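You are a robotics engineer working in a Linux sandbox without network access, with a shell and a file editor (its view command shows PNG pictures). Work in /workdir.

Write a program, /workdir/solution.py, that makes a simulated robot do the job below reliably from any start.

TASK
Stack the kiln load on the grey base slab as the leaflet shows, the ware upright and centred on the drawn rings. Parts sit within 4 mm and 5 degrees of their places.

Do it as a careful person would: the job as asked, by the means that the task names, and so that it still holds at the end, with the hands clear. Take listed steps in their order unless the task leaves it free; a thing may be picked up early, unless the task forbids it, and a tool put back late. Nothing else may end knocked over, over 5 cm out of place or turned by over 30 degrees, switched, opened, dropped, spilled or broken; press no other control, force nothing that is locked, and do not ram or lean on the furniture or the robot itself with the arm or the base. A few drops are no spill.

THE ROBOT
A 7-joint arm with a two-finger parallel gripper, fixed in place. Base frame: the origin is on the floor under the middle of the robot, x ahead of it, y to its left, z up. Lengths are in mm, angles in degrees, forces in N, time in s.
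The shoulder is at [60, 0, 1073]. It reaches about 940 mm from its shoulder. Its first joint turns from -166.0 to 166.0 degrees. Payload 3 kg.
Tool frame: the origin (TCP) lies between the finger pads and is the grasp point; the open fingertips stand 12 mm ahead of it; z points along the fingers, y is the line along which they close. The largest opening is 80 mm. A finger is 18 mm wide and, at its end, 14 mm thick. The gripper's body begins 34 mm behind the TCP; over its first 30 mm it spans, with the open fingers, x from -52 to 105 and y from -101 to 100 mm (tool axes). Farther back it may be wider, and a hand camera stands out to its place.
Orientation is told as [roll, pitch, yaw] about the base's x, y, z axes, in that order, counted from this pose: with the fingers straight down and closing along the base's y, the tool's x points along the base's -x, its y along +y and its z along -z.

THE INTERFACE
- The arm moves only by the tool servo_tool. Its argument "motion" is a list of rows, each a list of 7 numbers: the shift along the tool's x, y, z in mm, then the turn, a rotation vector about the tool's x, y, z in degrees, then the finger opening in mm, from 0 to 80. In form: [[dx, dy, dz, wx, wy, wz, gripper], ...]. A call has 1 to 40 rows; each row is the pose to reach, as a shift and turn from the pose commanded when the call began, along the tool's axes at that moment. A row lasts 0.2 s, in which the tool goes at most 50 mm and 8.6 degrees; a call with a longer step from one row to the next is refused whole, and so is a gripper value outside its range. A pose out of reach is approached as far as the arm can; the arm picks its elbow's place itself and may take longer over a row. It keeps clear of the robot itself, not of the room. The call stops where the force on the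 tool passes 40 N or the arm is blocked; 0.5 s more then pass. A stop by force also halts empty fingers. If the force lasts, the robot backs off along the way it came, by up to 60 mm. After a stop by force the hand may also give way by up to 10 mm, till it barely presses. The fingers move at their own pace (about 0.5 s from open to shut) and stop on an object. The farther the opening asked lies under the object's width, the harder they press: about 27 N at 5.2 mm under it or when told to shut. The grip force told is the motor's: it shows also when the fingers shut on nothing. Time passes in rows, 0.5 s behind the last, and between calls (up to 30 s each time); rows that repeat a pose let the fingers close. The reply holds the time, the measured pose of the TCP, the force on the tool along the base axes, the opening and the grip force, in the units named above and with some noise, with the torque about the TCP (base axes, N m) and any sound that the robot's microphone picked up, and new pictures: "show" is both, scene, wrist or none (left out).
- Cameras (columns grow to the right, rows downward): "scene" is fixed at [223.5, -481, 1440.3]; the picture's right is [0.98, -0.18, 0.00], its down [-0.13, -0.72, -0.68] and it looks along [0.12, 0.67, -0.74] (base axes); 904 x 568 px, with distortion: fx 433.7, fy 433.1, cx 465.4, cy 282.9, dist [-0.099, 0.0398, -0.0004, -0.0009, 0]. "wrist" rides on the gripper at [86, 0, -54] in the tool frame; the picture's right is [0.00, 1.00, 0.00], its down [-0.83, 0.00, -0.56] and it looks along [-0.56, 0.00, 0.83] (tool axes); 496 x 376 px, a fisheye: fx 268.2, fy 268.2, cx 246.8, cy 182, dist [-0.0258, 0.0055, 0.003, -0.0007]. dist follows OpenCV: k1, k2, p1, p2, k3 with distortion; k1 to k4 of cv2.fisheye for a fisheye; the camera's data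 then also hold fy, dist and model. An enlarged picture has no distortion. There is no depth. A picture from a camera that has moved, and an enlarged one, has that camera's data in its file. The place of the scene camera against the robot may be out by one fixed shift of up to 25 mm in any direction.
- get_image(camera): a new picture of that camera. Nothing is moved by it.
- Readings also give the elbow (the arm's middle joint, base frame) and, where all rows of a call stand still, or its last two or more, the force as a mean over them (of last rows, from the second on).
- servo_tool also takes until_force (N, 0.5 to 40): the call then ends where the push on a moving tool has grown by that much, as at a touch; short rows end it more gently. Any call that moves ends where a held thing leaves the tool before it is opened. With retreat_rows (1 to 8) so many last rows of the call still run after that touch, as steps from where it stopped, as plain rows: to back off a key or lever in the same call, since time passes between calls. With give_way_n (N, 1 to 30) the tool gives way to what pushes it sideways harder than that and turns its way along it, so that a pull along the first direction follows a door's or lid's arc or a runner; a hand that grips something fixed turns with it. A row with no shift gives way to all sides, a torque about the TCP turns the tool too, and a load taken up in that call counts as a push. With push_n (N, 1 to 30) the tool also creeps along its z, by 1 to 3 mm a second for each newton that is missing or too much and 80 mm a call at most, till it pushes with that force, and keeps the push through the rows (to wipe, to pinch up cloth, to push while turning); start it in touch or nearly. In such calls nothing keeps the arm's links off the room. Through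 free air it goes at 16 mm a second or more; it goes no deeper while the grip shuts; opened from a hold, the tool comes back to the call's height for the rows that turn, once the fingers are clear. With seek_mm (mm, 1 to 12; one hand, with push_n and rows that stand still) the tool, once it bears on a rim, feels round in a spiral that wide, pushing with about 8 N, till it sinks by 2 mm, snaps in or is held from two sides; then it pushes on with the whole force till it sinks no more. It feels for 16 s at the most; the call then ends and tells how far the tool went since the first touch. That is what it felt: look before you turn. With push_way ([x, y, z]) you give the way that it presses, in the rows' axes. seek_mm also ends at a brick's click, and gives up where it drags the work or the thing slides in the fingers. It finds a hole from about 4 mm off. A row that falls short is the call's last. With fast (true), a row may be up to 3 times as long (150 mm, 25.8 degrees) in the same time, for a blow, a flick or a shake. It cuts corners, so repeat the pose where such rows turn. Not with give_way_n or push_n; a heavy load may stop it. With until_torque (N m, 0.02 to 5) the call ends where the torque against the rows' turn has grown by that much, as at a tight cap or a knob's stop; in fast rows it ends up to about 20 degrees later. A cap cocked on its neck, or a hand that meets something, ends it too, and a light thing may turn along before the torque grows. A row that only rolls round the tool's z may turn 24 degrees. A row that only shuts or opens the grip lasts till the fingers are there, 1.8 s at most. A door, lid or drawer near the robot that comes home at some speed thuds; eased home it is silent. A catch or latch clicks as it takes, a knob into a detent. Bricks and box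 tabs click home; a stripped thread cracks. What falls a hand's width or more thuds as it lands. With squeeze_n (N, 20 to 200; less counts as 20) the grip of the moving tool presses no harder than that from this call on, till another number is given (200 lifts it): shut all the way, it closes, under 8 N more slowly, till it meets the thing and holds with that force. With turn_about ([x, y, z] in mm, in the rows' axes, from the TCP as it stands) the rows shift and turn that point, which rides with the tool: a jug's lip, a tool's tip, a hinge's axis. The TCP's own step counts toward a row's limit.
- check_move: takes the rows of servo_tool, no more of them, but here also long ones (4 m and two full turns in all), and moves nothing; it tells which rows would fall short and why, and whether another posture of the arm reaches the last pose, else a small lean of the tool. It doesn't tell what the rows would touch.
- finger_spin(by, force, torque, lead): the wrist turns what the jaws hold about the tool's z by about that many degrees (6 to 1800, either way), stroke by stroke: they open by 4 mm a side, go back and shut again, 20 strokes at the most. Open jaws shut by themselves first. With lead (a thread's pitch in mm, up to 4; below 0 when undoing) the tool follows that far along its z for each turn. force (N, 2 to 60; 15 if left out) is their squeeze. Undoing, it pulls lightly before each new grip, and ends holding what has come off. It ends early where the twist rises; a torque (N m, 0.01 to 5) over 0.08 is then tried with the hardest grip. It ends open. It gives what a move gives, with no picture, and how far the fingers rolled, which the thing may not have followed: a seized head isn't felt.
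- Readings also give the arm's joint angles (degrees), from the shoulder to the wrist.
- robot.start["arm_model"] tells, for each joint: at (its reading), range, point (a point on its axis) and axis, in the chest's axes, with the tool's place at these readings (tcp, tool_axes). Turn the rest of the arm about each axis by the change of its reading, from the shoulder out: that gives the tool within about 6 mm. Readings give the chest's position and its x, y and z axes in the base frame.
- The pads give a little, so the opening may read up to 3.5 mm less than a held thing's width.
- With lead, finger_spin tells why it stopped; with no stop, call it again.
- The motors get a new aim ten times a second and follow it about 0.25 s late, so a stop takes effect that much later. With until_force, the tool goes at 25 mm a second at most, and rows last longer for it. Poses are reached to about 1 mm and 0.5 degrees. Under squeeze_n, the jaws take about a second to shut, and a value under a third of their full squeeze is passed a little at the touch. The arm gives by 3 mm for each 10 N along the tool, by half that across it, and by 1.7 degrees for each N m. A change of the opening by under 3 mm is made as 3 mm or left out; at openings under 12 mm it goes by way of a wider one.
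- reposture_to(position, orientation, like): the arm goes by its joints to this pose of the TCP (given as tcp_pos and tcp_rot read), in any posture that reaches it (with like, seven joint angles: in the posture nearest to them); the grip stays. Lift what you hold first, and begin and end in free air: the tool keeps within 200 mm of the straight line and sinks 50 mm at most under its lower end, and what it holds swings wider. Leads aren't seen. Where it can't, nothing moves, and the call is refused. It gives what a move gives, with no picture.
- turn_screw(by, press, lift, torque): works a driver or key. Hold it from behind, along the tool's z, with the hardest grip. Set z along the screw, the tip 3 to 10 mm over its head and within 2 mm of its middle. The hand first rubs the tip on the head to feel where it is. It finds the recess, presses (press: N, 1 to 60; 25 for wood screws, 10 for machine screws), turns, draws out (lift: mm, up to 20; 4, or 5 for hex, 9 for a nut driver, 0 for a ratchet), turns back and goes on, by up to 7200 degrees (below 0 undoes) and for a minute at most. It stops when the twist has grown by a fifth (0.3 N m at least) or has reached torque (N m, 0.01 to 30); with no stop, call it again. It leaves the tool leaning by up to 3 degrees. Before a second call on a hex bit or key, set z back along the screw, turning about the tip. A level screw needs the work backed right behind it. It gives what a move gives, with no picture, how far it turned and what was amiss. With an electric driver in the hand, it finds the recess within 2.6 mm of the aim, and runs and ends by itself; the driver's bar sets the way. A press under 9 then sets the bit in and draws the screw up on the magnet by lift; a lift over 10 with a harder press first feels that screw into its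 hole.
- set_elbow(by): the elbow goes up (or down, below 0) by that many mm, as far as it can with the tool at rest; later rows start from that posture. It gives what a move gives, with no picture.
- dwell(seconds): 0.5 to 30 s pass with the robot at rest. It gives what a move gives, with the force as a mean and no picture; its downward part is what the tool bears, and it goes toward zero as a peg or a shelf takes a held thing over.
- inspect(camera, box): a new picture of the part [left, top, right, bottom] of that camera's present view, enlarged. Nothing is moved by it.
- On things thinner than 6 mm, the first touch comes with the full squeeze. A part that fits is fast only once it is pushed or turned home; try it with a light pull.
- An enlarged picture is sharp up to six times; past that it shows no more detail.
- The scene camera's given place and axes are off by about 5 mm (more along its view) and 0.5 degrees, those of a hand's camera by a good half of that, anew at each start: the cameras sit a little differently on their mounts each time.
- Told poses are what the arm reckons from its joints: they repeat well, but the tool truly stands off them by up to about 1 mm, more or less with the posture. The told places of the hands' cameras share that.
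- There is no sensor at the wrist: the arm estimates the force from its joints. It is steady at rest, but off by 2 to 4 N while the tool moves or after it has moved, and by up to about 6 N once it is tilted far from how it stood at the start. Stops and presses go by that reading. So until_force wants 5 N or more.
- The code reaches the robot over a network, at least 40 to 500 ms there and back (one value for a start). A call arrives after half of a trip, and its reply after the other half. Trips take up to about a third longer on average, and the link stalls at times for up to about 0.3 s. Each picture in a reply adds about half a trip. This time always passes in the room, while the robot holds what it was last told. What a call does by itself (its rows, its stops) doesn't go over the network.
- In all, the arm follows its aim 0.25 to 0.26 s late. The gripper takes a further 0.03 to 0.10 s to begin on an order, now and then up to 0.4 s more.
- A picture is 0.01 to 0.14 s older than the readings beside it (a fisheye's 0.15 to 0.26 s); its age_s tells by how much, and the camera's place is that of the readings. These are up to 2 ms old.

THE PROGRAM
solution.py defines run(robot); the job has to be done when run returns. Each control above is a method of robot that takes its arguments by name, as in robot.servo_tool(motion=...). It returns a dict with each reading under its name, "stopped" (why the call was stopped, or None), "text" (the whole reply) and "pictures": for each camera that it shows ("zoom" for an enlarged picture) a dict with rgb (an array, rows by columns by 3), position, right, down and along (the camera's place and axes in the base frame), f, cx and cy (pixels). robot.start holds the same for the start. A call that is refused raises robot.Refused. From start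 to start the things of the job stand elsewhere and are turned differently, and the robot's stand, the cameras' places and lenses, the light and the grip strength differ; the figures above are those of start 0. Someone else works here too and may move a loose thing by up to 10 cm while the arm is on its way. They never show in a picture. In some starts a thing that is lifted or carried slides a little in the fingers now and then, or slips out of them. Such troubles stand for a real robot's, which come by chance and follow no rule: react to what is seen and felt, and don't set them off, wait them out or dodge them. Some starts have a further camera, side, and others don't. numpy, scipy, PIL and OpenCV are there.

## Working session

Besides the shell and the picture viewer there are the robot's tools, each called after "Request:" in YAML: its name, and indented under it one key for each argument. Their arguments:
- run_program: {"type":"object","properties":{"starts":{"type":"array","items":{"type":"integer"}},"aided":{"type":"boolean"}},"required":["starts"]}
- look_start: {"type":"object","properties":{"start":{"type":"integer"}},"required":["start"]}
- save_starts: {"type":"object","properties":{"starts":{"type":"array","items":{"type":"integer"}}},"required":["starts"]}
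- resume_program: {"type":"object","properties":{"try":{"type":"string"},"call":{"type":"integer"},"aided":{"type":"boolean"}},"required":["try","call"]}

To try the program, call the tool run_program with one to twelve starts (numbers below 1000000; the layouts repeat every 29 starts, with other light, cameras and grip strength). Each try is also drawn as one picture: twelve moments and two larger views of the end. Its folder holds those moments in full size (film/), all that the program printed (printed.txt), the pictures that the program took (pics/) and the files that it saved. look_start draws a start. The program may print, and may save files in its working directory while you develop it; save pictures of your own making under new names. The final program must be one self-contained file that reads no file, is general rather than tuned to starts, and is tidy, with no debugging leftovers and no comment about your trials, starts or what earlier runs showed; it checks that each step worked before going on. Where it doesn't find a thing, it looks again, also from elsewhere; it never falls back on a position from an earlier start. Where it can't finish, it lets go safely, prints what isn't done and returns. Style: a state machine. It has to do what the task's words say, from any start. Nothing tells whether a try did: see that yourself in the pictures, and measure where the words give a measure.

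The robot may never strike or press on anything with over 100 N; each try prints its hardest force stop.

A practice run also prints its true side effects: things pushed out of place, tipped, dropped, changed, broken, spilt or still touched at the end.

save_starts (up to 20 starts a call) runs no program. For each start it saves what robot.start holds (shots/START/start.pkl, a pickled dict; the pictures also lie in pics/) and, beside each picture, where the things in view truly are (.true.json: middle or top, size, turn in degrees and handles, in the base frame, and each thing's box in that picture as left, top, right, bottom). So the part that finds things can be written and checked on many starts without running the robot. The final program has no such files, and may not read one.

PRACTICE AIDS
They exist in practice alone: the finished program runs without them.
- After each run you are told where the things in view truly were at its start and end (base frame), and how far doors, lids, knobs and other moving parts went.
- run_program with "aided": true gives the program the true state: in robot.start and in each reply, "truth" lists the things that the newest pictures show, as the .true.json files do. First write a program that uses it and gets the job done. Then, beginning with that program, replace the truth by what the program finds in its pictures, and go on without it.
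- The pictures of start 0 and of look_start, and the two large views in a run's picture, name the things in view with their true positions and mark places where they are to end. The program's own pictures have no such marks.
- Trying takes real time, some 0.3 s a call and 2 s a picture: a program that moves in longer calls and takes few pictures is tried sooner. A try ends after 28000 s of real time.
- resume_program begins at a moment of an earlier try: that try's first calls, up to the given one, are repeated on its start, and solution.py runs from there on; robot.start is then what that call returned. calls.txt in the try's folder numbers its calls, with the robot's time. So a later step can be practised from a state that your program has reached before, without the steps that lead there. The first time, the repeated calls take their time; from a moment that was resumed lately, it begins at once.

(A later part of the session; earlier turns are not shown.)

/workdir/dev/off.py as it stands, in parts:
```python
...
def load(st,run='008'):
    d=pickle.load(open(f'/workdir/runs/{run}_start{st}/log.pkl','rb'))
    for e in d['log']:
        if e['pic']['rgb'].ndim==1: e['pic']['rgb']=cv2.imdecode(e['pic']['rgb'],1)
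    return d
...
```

```bash
cd /workdir; cat src/g_planning.py; cat dev/trace.py; cat dev/build.sh
```

```text
# ---------------------------------------------------------------- choosing grips

HOVER = 70
DEAREST = 25
LEANS = (0, 8, 15, 22, 30, 38, 45, 60, 75, 90, 105, 120, 135, 150)


@dataclass
class Move:
    """How a thing is to be taken to a goal."""
    thing: Thing
    goal: np.ndarray
    grip: np.ndarray  # the thing's pose in the frame of the tool
    width: float
    cost: float

    @property
    def opening(self):
        return self.width + self.thing.shape.finger_room

    @property
    def pick(self):
        return self.thing.pose @ inv(self.grip)

    @property
    def place(self):
        return self.goal @ inv(self.grip)


def backed_off(tools, distance):
    """The tools, raised as steeply as an open hand can leave what stands between its fingers."""
    closing = tools[..., :3, 1]
    moved = tools.copy()
    moved[..., :3, 3] += distance * unit(UP - closing * closing[..., 2:])
    return moved


def posture_cost(tools):
    slope = angle(tools[:, :3, 2], -UP)
    return np.maximum(strain(tools), strain(backed_off(tools, HOVER))) + np.where(slope < 95, slope / 30, np.inf)


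def access_cost(room, thing, tools, opening):
    """For each tool pose, the cost of coming down to it with an open hand; infinite where it cannot."""
    cost = posture_cost(tools)
    gaps = np.full(len(tools), 14.0)
    for distance in (0, 12, 25, 45, HOVER):
        open_ = np.isfinite(cost) & (gaps > 3)
        if open_.any():
            gap = room.hand_clearance(backed_off(tools[open_], distance), opening, (thing,), floor_factor=4)
            gaps[open_] = np.minimum(gaps[open_], gap)
    return cost + np.where(gaps > 3, (14 - gaps) ** 2 / 16, np.inf)


def twist_between(a, b):
    return np.abs(posture(a)[3] - posture(b)[3])


@functools.cache
def grip_families(shape):
    """Sets of grips that differ only in their azimuth, as (cost, width, tool poses in the part's frame)."""
    families = []
    for (rank, (touch, depth, width)), lean, side in itertools.product(enumerate(shape.holds), LEANS, (1, -1)):
        tools = np.array([shift(*touch) @ turn(z=a) @ turn(y=side * lean) @ FINGERS_DOWN @ shift(z=-depth)
                          for a in shape.azimuths])
        skin = apply(inv(tools[0]), shape.skin)
        if (lean or side > 0) and min(block.distance(skin).min() for block in HAND_BODY + HAND_REST) > 2:
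            cost = lean / 40 + rank / 2 + norm(touch[:2]) / 12 + (4 if width < 20 else 0)
            families.append((cost, width, tools))
    return families


def direct_moves(room, thing, goal):
    """Moves whose grip serves both to pick the thing up and to set it down at the goal, the cheapest first."""
    def least_cost(family):
        cost, _, tools = family
        return cost + sum(posture_cost(pose @ tools).min() for pose in (thing.pose, goal))

    ready = []
    for family in sorted(grip_families(thing.shape), key=least_cost):
        while ready and ready[0].cost <= least_cost(family):
            yield ready.pop(0)
        if least_cost(family) > DEAREST:
            return
        cost, width, tools = family
        picks, places, opening = thing.pose @ tools, goal @ tools, width + thing.shape.finger_room
        pick_cost = cost + access_cost(room, thing, picks, opening)
        if pick_cost.min() < DEAREST:
            totals = pick_cost[:, None] + access_cost(room, thing, places, opening - 4)
            totals += twist_between(picks[:, None], places) / 120
            if thing.shape.has_front:
                totals[~np.eye(len(tools), dtype=bool)] = np.inf
            for pick in np.argsort(totals.min(1))[:12:3]:
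                place = totals[pick].argmin()
                ready.append(Move(thing, places[place] @ inv(tools[pick]), inv(tools[pick]), width, totals[pick, place]))
            ready = sorted((move for move in ready if move.cost < DEAREST), key=lambda move: move.cost)
    yield from ready


def replan_place(room, move, tool):
    """Turn the goal about its axis to suit a grip that has changed. Tells whether the hand fits there."""
    spins = (0,) if move.thing.shape.has_front else range(0, 360, 5)
    goals = move.goal @ np.array([turn(z=spin) for spin in spins])
    places = goals @ inv(move.grip)
    cost = access_cost(room, move.thing, places, move.opening - 4) + twist_between(tool, places) / 120
    if np.isfinite(cost.min()):
        move.goal = goals[cost.argmin()]
    return np.isfinite(cost.min())


def parking_places(room, thing):
    """Free resting poses on the board: upright ones, then lying ones; the handiest first."""
    spots = apply(room.slab, grid(np.arange(-360, 361, 30), (-165, -140, -115), [BOARD_TOP]))
    spots = spots[np.argsort(np.abs(norm(spots[:, :2] - SHOULDER[:2], axis=1) - 480) + norm(spots - thing.middle, axis=1) / 4)]
    others = np.vstack([apply(room.slab, SLAB.skin)] + [apply(each.pose, each.shape.skin) for each in room.things
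                                                         if each is not thing])
    space = norm(spots[:, None, :2] - others[:, :2], axis=2).min(1)
    spots = spots[space > min(space.max() - 5, 60)][:3]
    upright = [shift(*each) @ turn(z=heading(room.slab) + a) for each in spots
               for a in ((0, 90, 180, 270) if thing.shape.has_front else (0,))]
    lying = [shift(*each + UP * thing.shape.radius) @ turn(z=heading(room.slab) + a) @ turn(y=90)
             @ shift(*-thing.shape.middle) for each in spots for a in (-90, 0, 180, 90)]
    return upright + (lying if tilt(thing.pose) > 60 else [])


def detours(room, thing, goal):
    """Moves to a place from which the thing can be taken to its goal with another grip."""
    start = thing.pose
    for place in parking_places(room, thing):
        for move in itertools.islice(direct_moves(room, thing, place), 3):
            thing.pose = move.goal
            onward = next(direct_moves(room, thing, goal), None)
            thing.pose = start
            if not onward:
                break
            move.cost += onward.cost
            yield move


# ================= DEV ONLY
import pickle,time,os
np.set_printoptions(suppress=True,precision=1,linewidth=200)
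LOG=[]; TXT=[]; JOB=[None]; T0=time.time(); C0=time.process_time()
def say(*a): TXT.append(' '.join(str(x) for x in a))
def rel(p):
    s=JOB[0].room.slab if JOB[0] and JOB[0].room else np.eye(4); q=inv(s)@p
    return f"{q[:3,3].round(1)} t{tilt(q):.1f} h{heading(q):.0f}"
_view=Arm.view
def view(self,picture):
    v=_view(self,picture); pic=dict(picture); pic['rgb']=cv2.imencode('.jpg',picture['rgb'],[1,96])[1]; j=JOB[0]
    LOG.append(dict(tag=STATE[0],pic=pic,tool=self.pose,gap=self.gap,mount=self.mount,grey=self.grey,slab=j.room.slab if j.room else None,
        things=[(t.shape.name,t.colour,t.pose) for t in j.room.things] if j.room else [],holding=j.holding,
        move=(j.room.things.index(j.move.thing) if j.move.thing in j.room.things else -1,j.move.grip,j.move.goal) if j.move else None))
    say('   view',len(LOG)-1); return v
Arm.view=view; STATE=['']
_note=Arm.note; NCALL=[0]
def note(self,reply):
    _note(self,reply); NCALL[0]+=1
    if JOB[0]: say('   t%.1f'%reply['t'],rel(self.pose@FINGERS_DOWN),'gap',reply['finger_gap'],'gf',reply['finger_force'],'F',reply['wrist_force'],'q',np.round(reply['joint angles']).astype(int).tolist(),(reply["stopped"] or "")[:75].replace("the force on the tool ","").replace("stopped in ",""),[l for l in reply['text'].split('\n') if 'sound' in l or 'reach' in l or 'heard' in l])
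Arm.note=note
_match=match
def match(shape,paint,pose,views,screens=()):
    m=_match(shape,paint,pose,views,screens)
    if VERB[0]: VERB[0].append(f"{shape.name[:5]}{paint[0]}={m:.2f}")
    return m
VERB=[None]
def wrapstate(name):
    f=getattr(Loader,name)
    def g(self):
        JOB[0]=self; STATE[0]=name; say(name.upper(),self.step.name if self.step else '',f'[{time.time()-T0:.0f}s cpu {time.process_time()-C0:.0f}]')
        try: r=f(self)
        except Exception as e: say('   !!',repr(e)); raise
        if name=='choose' and self.move and self.step:
            m=self.move; say('   plan',m.thing.shape.name,rel(m.thing.pose),'->',rel(m.goal),f'cost {m.cost:.1f} w{m.width} lean {angle(inv(m.grip)[:3,2],-UP):.0f}')
        if name=='search': say('   missing',[(s.name,c) for s,c in self.missing()]); [say('     ',t.shape.name,t.colour,rel(t.pose),round(getattr(t,'score',0),2)) for t in self.room.things]
        if name in('measure_slab','feel_slab'): d=inv(CAMERA_MOUNT)@self.arm.mount; say('   slab',self.room.slab[:3,3],round(heading(self.room.slab),2),'mount',d[:3,3],turn_vector(d))
        return r
    g.__name__=name; setattr(Loader,name,g)
for n in 'find_slab measure_slab search feel_slab choose approach grip carry set_down check recover give_up finish'.split():
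    if hasattr(Loader,n): wrapstate(n)
_all=Loader.all_there
def all_there(self,views,chief=None,*a,**k):
    VERB[0]=['   seen']; p=chief.pose if chief else None
    r=_all(self,views,chief,*a,**k); say(*VERB[0]); VERB[0]=None
    if chief: say('   chief',rel(chief.pose),'moved %.1f %.1f'%difference(p,chief.pose,chief.shape))
    if not r: say('   LOST',[(s.name,c) for s,c in self.missing()])
    return r
Loader.all_there=all_there
_held=Loader.held_pose
def held_pose(self,view):
    VERB[0]=['   held']
    try: p=_held(self,view)
    finally: say(*VERB[0]); VERB[0]=None
    g=inv(view.tool)@p; e=g@inv(self.move.grip); say('   inhand shift',g[:3,3]-self.move.grip[:3,3],'swing',swing(self.move.grip[:3,2],g[:3,2]),'spin',turn_vector(e)[2].round(1)); return p
Loader.held_pose=held_pose
_can=Arm.can_reach
def can_reach(self,poses):
    r=_can(self,poses)
    if not r: say('   cannot reach')
    return r
Arm.can_reach=can_reach
_run=run
def run(robot):
    try: _run(robot)
    finally:
        say(f'END {time.time()-T0:.0f}s cpu {time.process_time()-C0:.0f}')
        j=JOB[0]
        for s in j.steps:
            if s.thing: say('  ',s.name,s.tries,(inv(j.room.slab@s.place)@s.thing.pose)[:3,3])
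        open('trace.txt','w').write('\n'.join(TXT)+'\n'); pickle.dump(LOG,open('log.pkl','wb'))
#!/bin/sh
cd /workdir; if [ "$1" = final ]; then cat src/*.py > solution.py; else cat src/*.py dev/trace.py $1 > solution.py; fi; python3 -c "exec(open('solution.py').read())" && wc -l solution.py
```

```bash
cd /workdir; cat src/h_job.py
```

```text
# ---------------------------------------------------------------- the job

PLACED_MM, PLACED_DEGREES = 2.2, 3.0
TOLERANCE_MM, TOLERANCE_DEGREES = 3.7, 4.7
MOST_SETBACKS = 30
ABOVE_SEAT = 32
STILL_THERE = 1.15
SHAKY = (3, 3, 3, 6, 6, 6)
IN_FINGERS = (3, 0.5, 3, 1, 10, 10)


class Loader:
    """A state machine: each state is a method that returns the next one."""

    def __init__(self, robot):
        self.arm = Arm(robot)
        self.steps = leaflet()
        self.room = self.step = self.move = None
        self.holding = False
        self.last_seen = []
        self.setbacks = 0

    def run(self):
        state = self.find_slab
        while state:
            try:
                state = state()
            except (Trouble, self.arm.robot.Refused) as trouble:
                print(f"{state.__name__}: {trouble}")
                self.setbacks += 1
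                state = self.recover if self.setbacks < MOST_SETBACKS else self.give_up

    # ---- states: getting to know the bench

    def find_slab(self):
        arm = self.arm
        near = sorted((15, 40, 65), key=lambda side: abs(side - bearing(arm.pose[:3, 3])))
        for radius, side in itertools.product((460, 400), (*near, -10)):
            tool = shift(*SHOULDER) @ turn(z=side) @ shift(radius, 0, 20) @ FINGERS_DOWN
            arm.go([tool])
            view = arm.close_view(spot(tool @ CAMERA_MOUNT, UP * 430), 230)
            for shape, pose in find_plates(view, np.arange(700, 831, 10)):
                if shape is SLAB:
                    self.room = Room(pose)
                    return self.measure_slab
        print("The base slab is not to be seen.")
        return self.give_up

    def measure_slab(self):
        """Find the slab's pose, the camera's mount and the colour of the light."""
        room, arm = self.room, self.arm
        views = [self.look_at(room.slab[:3, 3], distance, 125, yaw, lean)
                 for yaw, lean, distance in ((-60, 10, 260), (60, 20, 240), (150, 20, 240), (0, 0, 270))]
        result = calibrate(views, room.slab)
        if result is None:
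            self.room = None
            raise Trouble("the slab does not show clearly")
        room.slab, arm.mount = result
        top = apply(room.slab, grid(np.arange(-90, 91, 15), np.arange(-70, 71, 14), [0]))
        arm.grey = np.median(np.vstack([sample(view.colours, view.project(top[view.sees(top)]))
                                        for view in views]), 0)[1:]
        return self.search

    def search(self):
        """Look for whatever is missing: first where it was last seen, then all along the bench."""
        room = self.room
        rounds = [[(place, 300, yaw) for yaw in (-45, 45)] for place in self.last_seen]
        for y, distance, yaw in ((-55, 350, 0), (30, 300, 40), (-150, 300, -40), (-40, 300, 120)):
            stations = [(spot(room.slab, [x, y, 0]), distance, yaw) for x in np.linspace(-380, 340, 5)]
            rounds.append(stations[::1 if spot(inv(room.slab), self.arm.pose[:3, 3])[0] < 0 else -1])
        self.last_seen = []
        for stations in rounds:
            room.all_seen = False
            self.take_stock([self.look_at(place, distance, 0.56 * distance, yaw) for place, distance, yaw in stations])
            if not self.missing():
                break
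        room.all_seen = True
        return self.choose if room.felt else self.feel_slab

    def feel_slab(self):
        """The pictures leave the height a little open; a light touch of the fingertips settles it."""
        room, arm = self.room, self.arm
        tools = np.array([room.slab @ turn(z=a) @ FINGERS_DOWN @ shift(z=-FINGERTIP) for a in range(0, 360, 15)])
        cost = posture_cost(tools) - room.hand_clearance(backed_off(tools, 25), 40) / 5
        tool = tools[cost.argmin()]
        arm.opening = 40
        self.travel(backed_off(tool, 30))
        if arm.lower(38, force=6):
            rise = arm.pose[2, 3] - tool[2, 3]
            if abs(rise) < 5:
                room.slab, arm.mount = shift(z=rise) @ room.slab, shift(z=-rise) @ arm.mount
                for thing in room.things:
                    thing.pose = shift(z=rise) @ thing.pose
        room.felt = True
        arm.go([backed_off(tool, HOVER)])
        return self.choose

    # ---- states: one part after the other

    def choose(self):
        """Take the first step that is not done, and a thing and a move for it."""
        self.step = next((step for step in self.open_steps() if not self.done(step)), None)
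        if self.step is None:
            return self.finish
        self.move = self.plan(self.step)
        if self.move is None:
            print(f"There is no way to bring the {self.step.name} to its place.")
            return self.give_up
        return self.approach

    def approach(self):
        arm, move = self.arm, self.move
        planned = move.pick
        arm.opening = move.opening
        self.travel(backed_off(planned, HOVER))
        self.views = [arm.wide_view()]
        if not self.all_there(self.views, move.thing):
            return self.search
        distance, degrees = difference(planned, move.pick)
        if self.done(self.step) or distance > 4 or degrees > 6:
            return self.choose
        return self.grip

    def grip(self):
        arm, move, thing = self.arm, self.move, self.move.thing
        arm.go([backed_off(move.pick, 35)])
        arm.go([move.pick], until_force=10)
        self.views.append(arm.wide_view())
        if not self.all_there(self.views[1:], thing, self.views):
            arm.go([backed_off(arm.aim, HOVER)])
            return self.search
        if difference(arm.aim, move.pick)[0] > 1:
            arm.go([move.pick])
        arm.set_fingers(0, squeeze_n=SOFT_GRIP if thing.shape.fragile else FULL_GRIP)
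        move.grip = inv(arm.pose) @ thing.pose
        self.holding = True
        self.check_hold()
        return self.carry

    def carry(self):
        """Bring the thing over its goal, and see how it sits in the fingers."""
        room, arm, move, thing = self.room, self.arm, self.move, self.move.thing
        for _ in range(3):
            expected = move.grip
            self.travel(backed_off(move.place, ABOVE_SEAT))
            self.check_hold()
            move.grip = inv(arm.pose) @ self.held_pose(arm.wide_view())
            distance, degrees = difference(expected, move.grip, thing.shape)
            if distance < 3 and degrees < 4:
                return self.set_down
            if not replan_place(room, move, arm.pose):
                break
        raise Trouble(f"the {thing.shape.name} sits badly in the fingers")

    def set_down(self):
        arm, move, thing = self.arm, self.move, self.move.thing
        arm.go([backed_off(move.place, ABOVE_SEAT - 8)])
        arm.lower(ABOVE_SEAT - 8 + 3)
        self.check_hold()
        height = arm.pose[2, 3] - move.place[2, 3]
        if height > 3.5:
            raise Trouble(f"the {thing.shape.name} stops {height:.0f} mm above its seat")
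        thing.pose = move.goal
        self.release()
        return self.check

    def check(self):
        """See where the thing has come to stand."""
        thing = self.move.thing
        if difference(self.move.goal, self.goal(self.step), thing.shape)[0] < 1:
            self.step.thing = thing
            self.step.tries += 1
        return self.choose if self.all_there([self.arm.wide_view()], thing) else self.search

    # ---- states: trouble and the end

    def recover(self):
        arm, move = self.arm, self.move
        if self.room is None:
            return self.find_slab
        if self.holding and abs(arm.gap - move.width) < 6:
            arm.go([shift(z=ABOVE_SEAT) @ arm.aim])
            return self.carry
        if self.holding:
            self.holding = False
            self.forget(move.thing, arm.pose[:3, 3])
            arm.set_fingers(move.opening)
        arm.go([within_reach(backed_off(arm.aim, HOVER))])
        return self.search

    def give_up(self):
        with contextlib.suppress(Trouble, self.arm.robot.Refused):
            if self.holding:
                self.arm.lower(300)
                self.release()
        return self.finish

    def finish(self):
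        with contextlib.suppress(Trouble, self.arm.robot.Refused):
            if self.room:
                self.travel(self.room.viewpoint(spot(self.room.slab, [0, -40, 147]), 300, self.arm.opening))
        undone = [step.name for step in self.steps if not (self.room and self.done(step, strict=False))]
        print("Not done: " + ", ".join(undone) if undone else "The kiln load is stacked.")

    # ---- what is where

    def missing(self):
        """The kinds of parts, as (shape, paint), whose whereabouts are not known."""
        kinds = Counter((step.shape, step.colour) for step in self.steps)
        kinds.subtract((thing.shape, thing.colour) for thing in self.room.things)
        return list(kinds.elements())

    def forget(self, thing, place):
        self.room.things.remove(thing)
        self.last_seen.append(np.array([*place[:2], self.room.slab[2, 3]]))

    def take_stock(self, views):
        """Drop the things that the views no longer show, and add those that they do."""
        room = self.room
        self.all_there(views)
        self.last_seen = []
        for view in views:
            if (SHELF, "grey") in self.missing():
                for shape, pose in find_plates(view, [room.slab[2, 3] + 5]):
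                    if shape is SHELF and all(norm(thing.middle - pose[:3, 3]) > 100
                                              for thing in room.things if thing.shape is SHELF):
                        room.things.append(Thing(SHELF, "grey", refine(SHELF, pose, views)))
        cells = apply(room.slab, grid(np.arange(-600, 421, 6), np.arange(-260, 141, 6), [0]))
        for thorough in (False, True):
            wanted = [kind for kind in self.missing() if kind[0] is not SHELF]
            room.things += find_loose(views, wanted, cells, room.floors(), room.screens(), thorough)
        for thing in room.things:
            thing.pose = settled(thing.pose, room.floors((thing,)))

    def all_there(self, views, chief=None, chief_views=None):
        """Check the known things against the views; the chief one is measured anew."""
        room, there = self.room, True
        covered = [step.thing for step in self.steps if step not in self.open_steps()]
        for thing in list(room.things):
            screens, core = room.screens((thing,)), apply(thing.pose, thing.shape.core)
            clear = [view for view in views if thing is chief or view.shows_well(core, screens)]
            if clear and thing not in covered:
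                pose = refine(thing.shape, thing.pose, chief_views if chief_views and thing is chief else clear,
                              (3, 2, 1.2, 0.8), LEVEL if tilt(thing.pose) < 0.1 else SHAKY, screens=screens)
                if match(thing.shape, thing.colour, pose, clear, screens) < STILL_THERE:
                    self.forget(thing, thing.middle)
                    there = False
                elif thing is chief:
                    thing.pose = pose
        return there

    def held_pose(self, view):
        room, move, thing = self.room, self.move, self.move.thing
        screens = room.screens((thing,))
        fits = [refine(thing.shape, view.tool @ nudged(move.grip, np.array([x, 0, z, 0, swivel, 0]), np.zeros(3)),
                       [view], (4, 2.5, 1.5, 0.8), IN_FINGERS, view.tool, screens)
                for x, z, swivel in ((0, 0, 0), (0, 6, 0), (0, 3, 12), (0, 3, -12))]
        scores = [match(thing.shape, thing.colour, pose, [view], screens) for pose in fits]
        scores[0] += 0.04
        if max(scores) < STILL_THERE:
            raise Trouble(f"the {thing.shape.name} does not show in the fingers")
        return fits[np.argmax(scores)]

    # ---- what is done

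    def open_steps(self):
        """The steps whose parts do not yet lie under a shelf."""
        shelves = [k for k, step in enumerate(self.steps) if step.shape is SHELF and step.thing in self.room.things]
        return self.steps[max(shelves, default=0):]

    def goal(self, step):
        """The step's place, moved along with the parts that carry it."""
        place = self.room.slab @ step.place
        offsets = [under.thing.pose[:2, 3] - (self.room.slab @ under.place)[:2, 3] for under in step.rests_on]
        return shift(*np.mean(offsets, 0)) @ place if offsets else place

    def done(self, step, strict=True):
        if step.thing not in self.room.things or not all(under.thing for under in step.rests_on):
            return False
        distance, degrees = difference(step.thing.pose, self.goal(step), step.shape)
        if strict and step.tries < 3:
            return distance < PLACED_MM and degrees < PLACED_DEGREES
        return distance < TOLERANCE_MM and degrees < TOLERANCE_DEGREES

    def plan(self, step):
        room, goal = self.room, self.goal(step)
        taken = [each.thing for each in self.steps if each is not step]
        things = [thing for thing in room.things
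                  if (thing.shape, thing.colour) == (step.shape, step.colour) and thing not in taken]
        things = [thing for thing in things if norm(thing.middle[:2] - goal[:2, 3]) < 40] or things
        moves = heapq.merge(*(direct_moves(room, thing, goal) for thing in things), key=lambda move: move.cost)
        best = next(filter(self.can_do, moves), None)
        if best is None or best.cost > 9:
            moves = itertools.chain(*(detours(room, thing, goal) for thing in things))
            other = next(filter(self.can_do, moves), None)
            if other and (best is None or other.cost + 3 < best.cost):
                return other
        return best

    def can_do(self, move):
        ends = (backed_off(move.pick, HOVER), move.pick, backed_off(move.place, HOVER), move.place)
        return self.arm.can_reach(list(ends))

    # ---- moving

    def travel(self, tool):
        arm, move = self.arm, self.move
        load = (move.thing, move.grip) if self.holding else ()
        arm.go(self.room.route(arm.aim, tool, max(arm.gap, arm.opening), *load))

    def look_at(self, place, distance, margin, yaw, lean=10):
        self.arm.opening = 80
        self.travel(self.room.viewpoint(place, distance, 80, yaw, lean))
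        self.arm.raise_elbow()
        return self.arm.close_view(place, margin)

    def check_hold(self):
        if abs(self.arm.gap - self.move.width) > 6:
            raise Trouble(f"the {self.move.thing.shape.name} is not in the fingers")

    def release(self):
        arm = self.arm
        self.holding = False
        arm.set_fingers(self.move.opening - 4)
        arm.go([within_reach(backed_off(arm.aim, HOVER))])


def run(robot):
    Loader(robot).run()
```

```bash
cd /workdir; ls runs; ls runs/009_start5 | head; grep -n "CHOOSE" runs/009_start5/trace.txt
```

```text
003_start0
004_start23
005_start23
006_start23
007_start23
008_start24
008_start29
008_start30
008_start31
008_start33
008_start35
008_start41
008_start43
008_start45
008_start48
008_start51
008_start55
009_start5
calls.txt
film
film.png
log.pkl
pics
printed.txt
solution.py
trace.txt
49:CHOOSE  [48s cpu 20]
77:CHOOSE back short prop [70s cpu 21]
105:CHOOSE left short prop [94s cpu 22]
133:CHOOSE right short prop [119s cpu 24]
161:CHOOSE blue pot [140s cpu 25]
189:CHOOSE green pot [162s cpu 26]
217:CHOOSE yellow pot [183s cpu 28]
246:CHOOSE lower shelf [209s cpu 29]
274:CHOOSE back tall prop [232s cpu 31]
302:CHOOSE left tall prop [262s cpu 32]
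330:CHOOSE right tall prop [284s cpu 33]
382:CHOOSE left saucer [333s cpu 37]
410:CHOOSE right saucer [358s cpu 39]
438:CHOOSE front cone pack [385s cpu 40]
467:CHOOSE green beaker [410s cpu 42]
500:CHOOSE green beaker [434s cpu 60]
554:CHOOSE right tall prop [494s cpu 88]
586:CHOOSE right tall prop [521s cpu 102]
661:CHOOSE right tall prop [651s cpu 171]
```

```bash
cd /workdir; sed -n 49,105p runs/009_start5/trace.txt | cut -c1-230; echo ...; sed -n 438,500p runs/009_start5/trace.txt | cut -c1-230
```

```text
CHOOSE  [48s cpu 20]
   plan short prop [-395.5  -81.7  -22. ] t0.0 h90 -> [-0. 56.  0.] t0.0 h50 cost 0.0 w25 lean 0
APPROACH back short prop [49s cpu 20]
   t63.2 [-395.8  -82.4   90.1] t0.1 h110 gap 37.0 gf 0.0 F [-0.6, 0.5, -0.7] q [40, 39, 12, 96, -11, 46, 37]  []
   view 10
   seen shortb=1.83 shortb=1.78
   chief [-395.9  -82.1  -21.9] t0.0 h90 moved 0.6 0.0
GRIP back short prop [51s cpu 20]
   t65.1 [-395.6  -82.3   55.5] t0.1 h110 gap 37.0 gf 0.1 F [-0.7, 0.5, -0.3] q [41, 42, 11, 96, -11, 43, 38]  []
   t67.5 [-396.   -82.1   20.5] t0.1 h110 gap 37.0 gf 0.1 F [-0.1, 1.3, -0.5] q [41, 46, 11, 95, -12, 40, 38]  []
   view 11
   seen shortb=1.72
   chief [-395.9  -82.   -21.9] t0.0 h90 moved 0.1 0.0
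   t69.5 [-396.   -82.1   20.5] t0.1 h110 gap 24.5 gf 32.4 F [-0.1, 1.4, -0.3] q [41, 46, 11, 95, -12, 40, 38]  []
CARRY back short prop [55s cpu 20]
   t73.2 [ 0.5 56.5 74.8] t0.3 h70 gap 24.5 gf 32.0 F [-1.0, 1.0, -1.3] q [14, 26, -1, 121, 0, 34, 33]  []
   view 12
   held shortb=1.67 shortb=1.41 shortb=1.49 shortb=1.49
   inhand shift [-0.3 -0.   0.5] swing [ 0.2  1.6 -0. ] spin -0.4
SET_DOWN back short prop [60s cpu 21]
   t75.1 [-0.9 54.5 66.7] t1.7 h69 gap 24.5 gf 31.7 F [-0.6, 0.9, -1.5] q [15, 26, -2, 122, 0, 30, 34]  []
   t79.7 [-0.7 55.  42.7] t1.6 h69 gap 24.5 gf 32.3 F [-1.3, 1.2, 0.6] q [15, 30, -2, 121, 0, 28, 34] stopped in row 18: the force on the tool changed by as much as was asked; the commanded pose now lies on the row's line, as far 
   t80.9 [-0.7 55.  42.7] t1.6 h69 gap 34.5 gf 0.0 F [-1.4, 1.3, 0.2] q [15, 30, -2, 121, 0, 28, 34]  []
   t82.3 [ -0.8  54.3 112.8] t1.7 h69 gap 34.5 gf 0.1 F [-1.1, 0.3, -2.8] q [15, 21, -2, 122, -1, 36, 34]  []
CHECK back short prop [70s cpu 21]
   view 13
   seen beakeg=1.92 poty=1.73 shortb=1.71 tall b=1.73
   chief [-0.3 56.2 -0. ] t0.0 h50 moved 0.4 0.0
CHOOSE back short prop [70s cpu 21]
   plan short prop [-377.4 -192.   -22. ] t0.0 h90 -> [-75. -56.   0.] t0.0 h60 cost 0.0 w25 lean 0
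APPROACH left short prop [71s cpu 21]
   t87.7 [-377.7 -192.5   91.4] t0.3 h-170 gap 37.5 gf 0.0 F [-0.2, 0.8, -1.3] q [32, 30, 27, 116, -21, 39, -28]  []
   view 14
   seen shortb=1.81 shortb=1.82
   chief [-377.8 -191.8  -21.9] t0.0 h90 moved 0.4 0.0
GRIP left short prop [73s cpu 21]
   t89.4 [-378.1 -192.4   56.1] t0.2 h-170 gap 37.5 gf 0.1 F [-0.2, 0.3, -2.3] q [33, 34, 25, 115, -24, 36, -26]  []
   t91.7 [-377.7 -192.4   21.2] t0.1 h-170 gap 37.5 gf 0.2 F [-0.8, -0.1, -0.2] q [35, 38, 22, 114, -26, 33, -25]  []
   view 15
   seen shortb=1.70
   chief [-377.8 -191.8  -21.7] t0.0 h90 moved 0.1 0.0
   t93.7 [-377.7 -192.3   21.3] t0.1 h-170 gap 24.8 gf 31.8 F [-0.7, 0.2, 0.2] q [35, 38, 22, 114, -26, 33, -25]  []
CARRY left short prop [78s cpu 22]
   t97.4 [-75.2 -56.9  74.8] t0.1 h160 gap 24.8 gf 32.4 F [-0.3, 0.5, -1.3] q [7, 17, 16, 138, -11, 26, -38]  []
   view 16
   held shortb=1.73 shortb=1.47 shortb=1.45 shortb=1.48
   inhand shift [-0.3  0.4  0.7] swing [ 0.1  1.8 -0. ] spin -0.3
SET_DOWN left short prop [83s cpu 22]
   t99.1 [-72.8 -56.9  67.5] t1.9 h160 gap 24.8 gf 31.6 F [-0.6, 1.8, -2.3] q [5, 18, 17, 139, -9, 24, -40]  []
   t103.5 [-73.7 -56.4  43.5] t1.8 h160 gap 24.8 gf 32.0 F [-0.3, 2.4, -0.2] q [7, 21, 15, 138, -12, 21, -38] stopped in row 18: the force on the tool changed by as much as was asked; the commanded pose now lies on the row's line,
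   t104.8 [-73.3 -56.9  43.2] t1.8 h160 gap 33.8 gf 0.1 F [0.0, 1.3, -1.1] q [7, 21, 15, 138, -12, 21, -38]  []
   t106.2 [-73.5 -57.8 113.6] t1.8 h160 gap 33.8 gf 0.2 F [-0.4, 0.5, -2.3] q [3, 10, 20, 139, -4, 30, -43]  []
CHECK left short prop [93s cpu 22]
   view 17
   seen potg=1.94 bowly=1.62 shortb=1.78 shortb=1.65 shortb=1.73
   chief [-74.8 -55.9   0. ] t0.0 h60 moved 0.2 0.0
CHOOSE left short prop [94s cpu 22]
...
CHOOSE front cone pack [385s cpu 40]
   cannot reach
   plan beaker [160.8 -14.9 -22. ] t0.0 h90 -> [-61.7  42.1  65. ] t0.0 h110 cost 0.5 w45 lean 0
APPROACH green beaker [387s cpu 41]
   t382.6 [160.5 -14.4 104. ] t0.0 h-170 gap 57.8 gf 0.0 F [-1.3, 1.0, -1.1] q [-10, 12, 6, 138, -2, 30, -102]  []
   view 62
   seen shelfg=1.69 beakeb=1.88 beakeg=1.92
   chief [160.2 -14.7 -21.9] t0.0 h90 moved 0.6 0.0
GRIP green beaker [390s cpu 41]
   t384.3 [159.4 -14.4  68.2] t0.0 h-170 gap 57.8 gf 0.2 F [-0.3, 0.5, -0.7] q [-10, 17, 6, 138, -4, 25, -101]  []
   t386.7 [159.7 -14.2  34.1] t0.0 h-170 gap 57.8 gf 0.0 F [-0.6, 2.3, -0.2] q [-9, 22, 5, 137, -5, 21, -100]  []
   view 63
   seen beakeg=1.84
   chief [160.1 -14.6 -21.6] t0.0 h90 moved 0.4 0.0
   t388.8 [159.7 -14.1  33.7] t0.1 h-170 gap 44.0 gf 18.8 F [-1.7, 1.4, -0.9] q [-9, 22, 5, 137, -5, 21, -100]  []
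CARRY green beaker [395s cpu 41]
   t392.7 [-63.   42.7 152.3] t0.3 h-150 gap 44.0 gf 19.2 F [-0.6, 1.2, -2.0] q [3, 19, 17, 119, -8, 43, -95]  []
   view 64
   held beakeg=1.71 beakeg=1.50 beakeg=1.30 beakeg=1.57
   inhand shift [ 0.6 -0.1 -2.1] swing [-0.6 -0.9  0. ] spin -0.8
SET_DOWN green beaker [400s cpu 42]
   t394.4 [-64.   40.4 141.7] t1.2 h-150 gap 44.0 gf 18.6 F [-0.4, -0.1, -0.3] q [3, 19, 17, 120, -10, 41, -94]  []
   t398.5 [-63.5  41.1 121.6] t1.2 h-150 gap 44.0 gf 19.2 F [-1.0, 0.8, 0.3] q [4, 22, 16, 120, -11, 38, -93] stopped in row 16: the force on the tool changed by as much as was asked; the commanded pose now lies on the row's line,
   t399.9 [-63.5  41.  121.5] t1.2 h-150 gap 54.0 gf 0.1 F [-0.9, 0.6, -1.6] q [4, 22, 16, 120, -11, 38, -93]  []
   t401.2 [-63.4  40.2 191.1] t1.2 h-150 gap 54.0 gf 0.1 F [-1.0, 1.6, -1.8] q [2, 14, 18, 119, -7, 47, -96]  []
CHECK green beaker [409s cpu 42]
   view 65
   seen shelfg=1.88 beakeg=1.88 tall b=1.78 cone c=1.68
   chief [-63.6  40.9  65.2] t0.0 h110 moved 2.3 0.0
CHOOSE green beaker [410s cpu 42]
   plan beaker [-63.6  40.9  65.2] t0.0 h110 -> [-61.7  42.1  65. ] t0.0 h110 cost 0.0 w45 lean 0
APPROACH green beaker [410s cpu 42]
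   t404.0 [-64.2  40.8 183.2] t0.3 h-120 gap 58.0 gf 0.1 F [-0.8, 0.7, -0.2] q [-1, 16, 22, 118, -8, 48, -125]  []
   view 66
   seen saucet=1.90 beakeg=1.91 tall b=1.77 tall b=0.18 cone c=1.55 tall b=1.63
   chief [-63.5  40.7  65.3] t0.0 h110 moved 0.2 0.0
   LOST [('tall prop', 'buff')]
SEARCH green beaker [412s cpu 43]
   t409.9 [ 25.3 -69.7 202.6] t8.5 h75 gap 80.0 gf 0.1 F [0.3, 0.8, -2.3] q [-1, -5, 12, 140, 11, 50, 19]  []
   t411.7 [ 41.2 -90.3 205.8] t10.2 h45 gap 80.0 gf 0.0 F [0.2, -0.1, -1.0] q [-3, -9, 12, 144, 13, 52, 46]  []
   view 67
   t415.6 [108.5 -89.6 205.9] t10.0 h135 gap 80.0 gf 0.1 F [-0.3, 1.8, -1.1] q [0, -9, 6, 144, -7, 53, -35]  []
   view 68
   seen beakeb=1.96 saucet=1.88 cone c=1.77
   missing []
      shelf grey [-314.6   28.9    5.1] t0.0 h0 0
      shelf grey [ 0.6 -0.4 61. ] t0.0 h0 0
      pot blue [-64.2  41.    0.2] t0.0 h100 1.97
      pot green [64.2 42.1  0.1] t0.0 h60 1.97
      beaker blue [ 180.8 -162.8  -22. ] t0.0 h90 1.96
      saucer terracotta [64.3 41.9 61.1] t0.0 h80 1.92
      beaker green [-63.5  40.7  65.3] t0.0 h110 1.92
      saucer terracotta [-61.7  42.1  61. ] t0.0 h90 1.92
      tall prop buff [-0.1 55.8 61. ] t0.0 h100 1.8
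      pot yellow [ -0.3 -47.1  -0. ] t0.0 h20 1.8
      bowl yellow [-155.3 -213.2  -24.1] t38.7 h-90 1.79
      short prop buff [-74.8 -55.9   0. ] t0.0 h60 1.79
      short prop buff [ 75.2 -55.4  -0. ] t0.0 h50 1.78
      short prop buff [-0.3 56.2 -0. ] t0.0 h50 1.77
      cone pack clay [ -1.2 -48.3  61. ] t0.0 h0 1.67
      tall prop buff [-74.1 -56.3  61. ] t0.0 h120 1.64
      tall prop buff [428.   78.2 -25.3] t22.2 h-0 1.45
CHOOSE green beaker [434s cpu 60]
```

```bash
cd /workdir; cat runs/009_start5/printed.txt; head -c 2500 runs/009_start5/calls.txt; ls runs/009_start5/film; ls runs/009_start5/pics | wc -l
```

```text
There is no way to bring the right tall prop to its place.
Not done: right tall prop, blue beaker, upper shelf, yellow bowl
1 1.5 s servo_tool
2 1.8 s inspect
3 5.8 s servo_tool
4 6.1 s inspect
5 10.7 s servo_tool
6 11.1 s inspect
7 14.8 s servo_tool
8 15.1 s inspect
9 20.3 s servo_tool
10 20.6 s inspect
11 23.8 s servo_tool
12 24.1 s inspect
13 26.3 s servo_tool
14 26.6 s inspect
15 28.5 s servo_tool
16 28.8 s inspect
17 30.9 s servo_tool
18 31.2 s inspect
19 33.4 s servo_tool
20 33.7 s inspect
21 54.5 s servo_tool
22 58.3 s servo_tool
23 59.6 s servo_tool
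24 60.2 s check_move
25 63.2 s servo_tool
26 63.5 s get_image
27 65.1 s servo_tool
28 67.5 s servo_tool
29 67.8 s get_image
30 69.5 s servo_tool
31 73.2 s servo_tool
32 73.5 s get_image
33 75.1 s servo_tool
34 79.7 s servo_tool
35 80.9 s servo_tool
36 82.3 s servo_tool
37 82.7 s get_image
38 83.5 s check_move
39 87.7 s servo_tool
40 87.9 s get_image
41 89.4 s servo_tool
42 91.7 s servo_tool
43 92.0 s get_image
44 93.7 s servo_tool
45 97.4 s servo_tool
46 97.7 s get_image
47 99.1 s servo_tool
48 103.5 s servo_tool
49 104.8 s servo_tool
50 106.2 s servo_tool
51 106.5 s get_image
52 107.3 s check_move
53 109.5 s servo_tool
54 109.8 s get_image
55 111.3 s servo_tool
56 113.7 s servo_tool
57 114.0 s get_image
58 115.5 s servo_tool
59 119.5 s servo_tool
60 119.8 s get_image
61 121.3 s servo_tool
62 125.8 s servo_tool
63 127.0 s servo_tool
64 128.4 s servo_tool
65 128.7 s get_image
66 129.7 s check_move
67 134.6 s servo_tool
68 134.9 s get_image
69 136.3 s servo_tool
70 138.8 s servo_tool
71 139.0 s get_image
72 140.9 s servo_tool
73 143.1 s servo_tool
74 143.4 s get_image
75 144.9 s servo_tool
76 149.3 s servo_tool
77 150.7 s servo_tool
78 152.1 s servo_tool
79 152.4 s get_image
80 153.2 s check_move
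81 156.2 s servo_tool
82 156.5 s get_image
83 157.9 s servo_tool
84 160.4 s servo_tool
85 160.6 s get_image
86 162.7 s servo_tool
87 166.4 s servo_tool
88 166.7 s get_image
89 168.2 s servo_tool
90 172.4 s servo_tool
91 173.8 s servo_tool
92 175.2 s servo_tool
93 175.5 s get_image
94 176.2 s check_move
95 178.7 s servo_tool
96 178.9 s get_image
97 180.4 s servo_tool
98 182.8 s servo_tool
99 183.0 s get_image
100 184.9 s servo_tool
101 189.0 s servo_tool
102 189.3 s get_image
103 190.8 s servo_tool
104 195.3 s servo_tool
105 196.5 s servo_tool
106 197.9 s servo_tool
107 198.2 s get_image
108 199.1 s check_move
109 199.4 s check_move
110 202.5 s servo_tool
111 202.8 s get_image
112 204.3 s servo_tool
113 206.7 s servo_tool
114 207.0 s get_image
115 208.7 s servo_tool
116 212.3 s servo_tool
117 212.6 s get_image
118 214.1 s servo_tool
1100_0s.png
01_26s.png
02_65s.png
03_99s.png
04_126s.png
05_160s.png
06_207s.png
07_256s.png
08_320s.png
09_433s.png
10_536s.png
11_664s.png
220
```

```bash
cd /workdir; sed -n 410,438p runs/009_start5/trace.txt | cut -c1-200;  grep -n "heard\|thud" runs/009_start5/trace.txt | cut -c1-250; grep -n "85\.\|40\.[0-9] N\| N" runs/009_start5/trace.txt | cut -c1-300 | head
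```

```text
CHOOSE right saucer [358s cpu 39]
   plan cone pack [ 357.8 -147.8  -22. ] t0.0 h132 -> [  0.6 -47.5  61. ] t0.0 h0 cost 1.5 w41.5 lean 0
APPROACH front cone pack [359s cpu 39]
   t353.0 [ 357.5 -149.2   66.8] t0.3 h172 gap 54.2 gf 0.1 F [-0.4, 1.3, -0.7] q [-14, 9, -17, 151, 8, 20, -120]  []
   view 58
   seen beakeb=1.90 cone c=1.87
   chief [ 357.3 -147.   -22.1] t0.0 h131 moved 1.0 0.6
GRIP front cone pack [362s cpu 39]
   t354.8 [ 357.1 -148.3   32.1] t0.3 h171 gap 54.2 gf 0.0 F [-0.3, 1.2, -1.8] q [-16, 16, -13, 150, 14, 15, -124]  []
   t357.2 [ 356.3 -147.9   -2.9] t0.3 h171 gap 54.2 gf 0.2 F [-0.8, 0.9, 0.1] q [-21, 22, -8, 148, 18, 10, -127]  []
   view 59
   seen cone c=1.91
   chief [ 357. -147.  -22.] t0.0 h132 moved 0.3 0.5
   t359.5 [ 356.3 -147.9   -2.8] t0.3 h171 gap 38.8 gf 19.5 F [-0.9, 1.0, 0.4] q [-21, 22, -8, 148, 18, 10, -127]  []
CARRY front cone pack [367s cpu 40]
   t366.1 [ -0.4 -46.2 111.7] t0.4 h40 gap 38.8 gf 18.7 F [-0.7, 0.9, -1.3] q [-7, 9, 22, 141, -7, 31, 72]  []
   view 60
   held cone c=1.82 cone c=1.82 cone c=1.83 cone c=1.80
   inhand shift [-0.2  0.7  0. ] swing [-0.2  1.8 -0. ] spin 0.3
SET_DOWN front cone pack [375s cpu 40]
   t367.9 [ -0.4 -47.4 104. ] t1.9 h40 gap 38.8 gf 18.5 F [-0.9, -0.2, -1.7] q [-6, 10, 21, 141, -11, 29, 75]  []
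   t372.1 [ -0.3 -47.5  80.3] t1.9 h40 gap 38.8 gf 18.9 F [-0.5, 1.7, 0.3] q [-5, 14, 19, 141, -15, 26, 78] stopped in row 17: the force on the tool changed by as much as was asked; the commanded pose
   t373.5 [ -0.3 -47.5  80.3] t1.9 h40 gap 50.8 gf 0.0 F [-0.5, 1.7, -0.3] q [-5, 14, 19, 141, -15, 26, 78]  []
   t374.9 [ -0.8 -47.5 150.3] t1.9 h40 gap 50.8 gf 0.1 F [-0.8, 0.6, -1.3] q [-6, 3, 22, 141, -6, 36, 71]  ['heard: thud']
CHECK front cone pack [384s cpu 40]
   view 61
   seen beakeb=1.89 saucet=1.86 cone c=1.76 tall b=1.75
   chief [ -1.2 -48.3  61. ] t0.0 h0 moved 2.0 0.5
CHOOSE front cone pack [385s cpu 40]
433:   t374.9 [ -0.8 -47.5 150.3] t1.9 h40 gap 50.8 gf 0.1 F [-0.8, 0.6, -1.3] q [-6, 3, 22, 141, -6, 36, 71]  ['heard: thud']
46:   t58.3 [ 0.2  0.4 11.7] t0.1 h90 gap 40.0 gf 0.1 F [-0.7, 1.2, -0.1] q [12, 28, 2, 130, -3, 21, 16] stopped in row 16: the force on the tool passed its limit at 40 N (the readings are from after the stop); the commanded pose is now the measured one []
118:   t115.5 [-294.4 -148.6   22.4] t0.2 h120 gap 24.2 gf 32.3 F [0.3, 1.1, -0.8] q [34, 31, 14, 124, -16, 26, 31] stopped in row 2: the force on the tool passed its limit at 85 N (the readings are from after the stop); the commanded pose is now the measured one []
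323:   t285.8 [ 75.6 -55.2 129. ] t0.5 h20 gap 24.8 gf 31.7 F [-0.3, 0.6, -1.3] q [-12, 3, 19, 145, -3, 32, 79] stopped in row 16: the force on the tool changed by as much as was asked; the commanded pose now lies on the row's line, as far along as the tool got []
533:   t485.6 [-345.9   -3.   205. ] t10.0 h135 gap 79.5 gf 0.0 F [0.2, 0.3, -2.3] q [31, 40, 18, 75, -11, 77, 4]  []
628:   t614.3 [ 125.7 -185.4  206.1] t10.1 h45 gap 79.5 gf 0.2 F [-1.4, 0.5, -1.4] q [-1, -27, -1, 161, 8, 54, 38]  []
630:   t616.7 [ 305.7 -185.8  205.7] t10.1 h45 gap 79.5 gf 0.1 F [-1.2, 2.4, -1.2] q [-14, -18, -16, 152, -2, 55, 19]  []
```

```bash
cd /workdir; cat > dev/views.py <<'EOF'
import sys,pickle,cv2,numpy as np
d=sys.argv[1]; L=pickle.load(open(d+'/log.pkl','rb'))
ims=[]
for k in map(int,sys.argv[2:]):
    im=cv2.imdecode(L[k]['pic']['rgb'],1)[...,::-1].copy()
    im=cv2.resize(im,(496,376)) if im.shape[:2]!=(376,496) and im.shape[0]!=im.shape[1] else im
    c=np.zeros((376,496,3),np.uint8); s=min(376/im.shape[0],496/im.shape[1]); im=cv2.resize(im,None,fx=s,fy=s,interpolation=cv2.INTER_AREA); c[:im.shape[0],:im.shape[1]]=im[:376,:496]
    cv2.putText(c,f"{k} {L[k]['tag']}",(5,18),0,0.6,(0,255,255),2); ims.append(c)
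while len(ims)%3: ims.append(np.zeros_like(ims[0]))
cv2.imwrite('/workdir/pics/v.png',np.vstack([np.hstack(ims[i:i+3]) for i in range(0,len(ims),3)]))
EOF
python3 dev/views.py runs/009_start5 49 53 56 57 60 61; sed -n 382,410p runs/009_start5/trace.txt | cut -c1-170
```

```text
CHOOSE left saucer [333s cpu 37]
   plan saucer [ 275.1 -163.1  -22. ] t0.0 h90 -> [63.6 41.5 61. ] t0.0 h80 cost 1.8 w48 lean 0
APPROACH right saucer [334s cpu 37]
   t329.0 [ 275.5 -162.8   63.6] t0.2 h140 gap 61.0 gf 0.1 F [-0.5, 0.4, -0.9] q [-9, 4, -12, 160, 4, 16, -76]  []
   view 54
   seen saucet=1.82 beakeg=1.81 cone c=1.79
   chief [ 275.4 -162.4  -22.1] t0.0 h90 moved 0.7 0.0
GRIP right saucer [337s cpu 38]
   t330.8 [ 275.2 -162.    28.6] t0.2 h140 gap 61.0 gf 0.1 F [-0.1, 0.9, -0.9] q [-11, 12, -8, 159, 11, 10, -81]  []
   t333.2 [ 274.9 -161.9   -6.3] t0.2 h140 gap 61.0 gf 0.0 F [0.2, 0.7, -1.0] q [-16, 20, -3, 157, 15, 4, -84]  []
   view 55
   seen saucet=1.77 cone c=1.20
   chief [ 275.  -162.4  -22.1] t0.0 h90 moved 0.4 0.0
   t335.6 [ 274.8 -161.9   -6.2] t0.2 h140 gap 47.2 gf 18.9 F [0.2, 0.8, -1.0] q [-16, 20, -3, 157, 15, 4, -84]  []
CARRY right saucer [342s cpu 38]
   t339.6 [ 63.4  42.5 109.2] t0.4 h130 gap 47.2 gf 18.3 F [-0.9, 0.7, -2.0] q [5, 19, 2, 126, 0, 35, -33]  []
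   view 56
   held saucet=1.65 saucet=1.28 saucet=1.51 saucet=1.60
   inhand shift [-0.7 -0.3 -1.1] swing [-0.1 -3.  -0. ] spin -0.5
SET_DOWN right saucer [348s cpu 38]
   t341.4 [63.2 42.1 99.7] t2.9 h130 gap 47.2 gf 18.8 F [-0.6, 0.6, -1.7] q [6, 20, 1, 124, -3, 38, -30]  []
   t345.4 [63.3 42.6 77. ] t2.8 h130 gap 47.2 gf 18.8 F [-1.0, 0.2, 0.7] q [6, 23, 1, 124, -3, 35, -30] stopped in row 16: the force on the tool changed by as much as was
   t346.8 [63.3 42.6 77. ] t2.8 h130 gap 57.2 gf 0.0 F [-0.7, 0.4, -0.6] q [6, 23, 1, 124, -3, 35, -30]  []
   t348.2 [ 63.3  42.4 146.6] t2.8 h130 gap 57.2 gf 0.2 F [-0.3, 0.0, -1.8] q [6, 15, 1, 124, -2, 44, -31]  []
CHECK right saucer [357s cpu 38]
   view 57
   seen shelfg=1.81 saucet=1.83 tall b=1.81
   chief [64.3 41.9 61. ] t0.0 h80 moved 0.8 0.0
CHOOSE right saucer [358s cpu 39]
```

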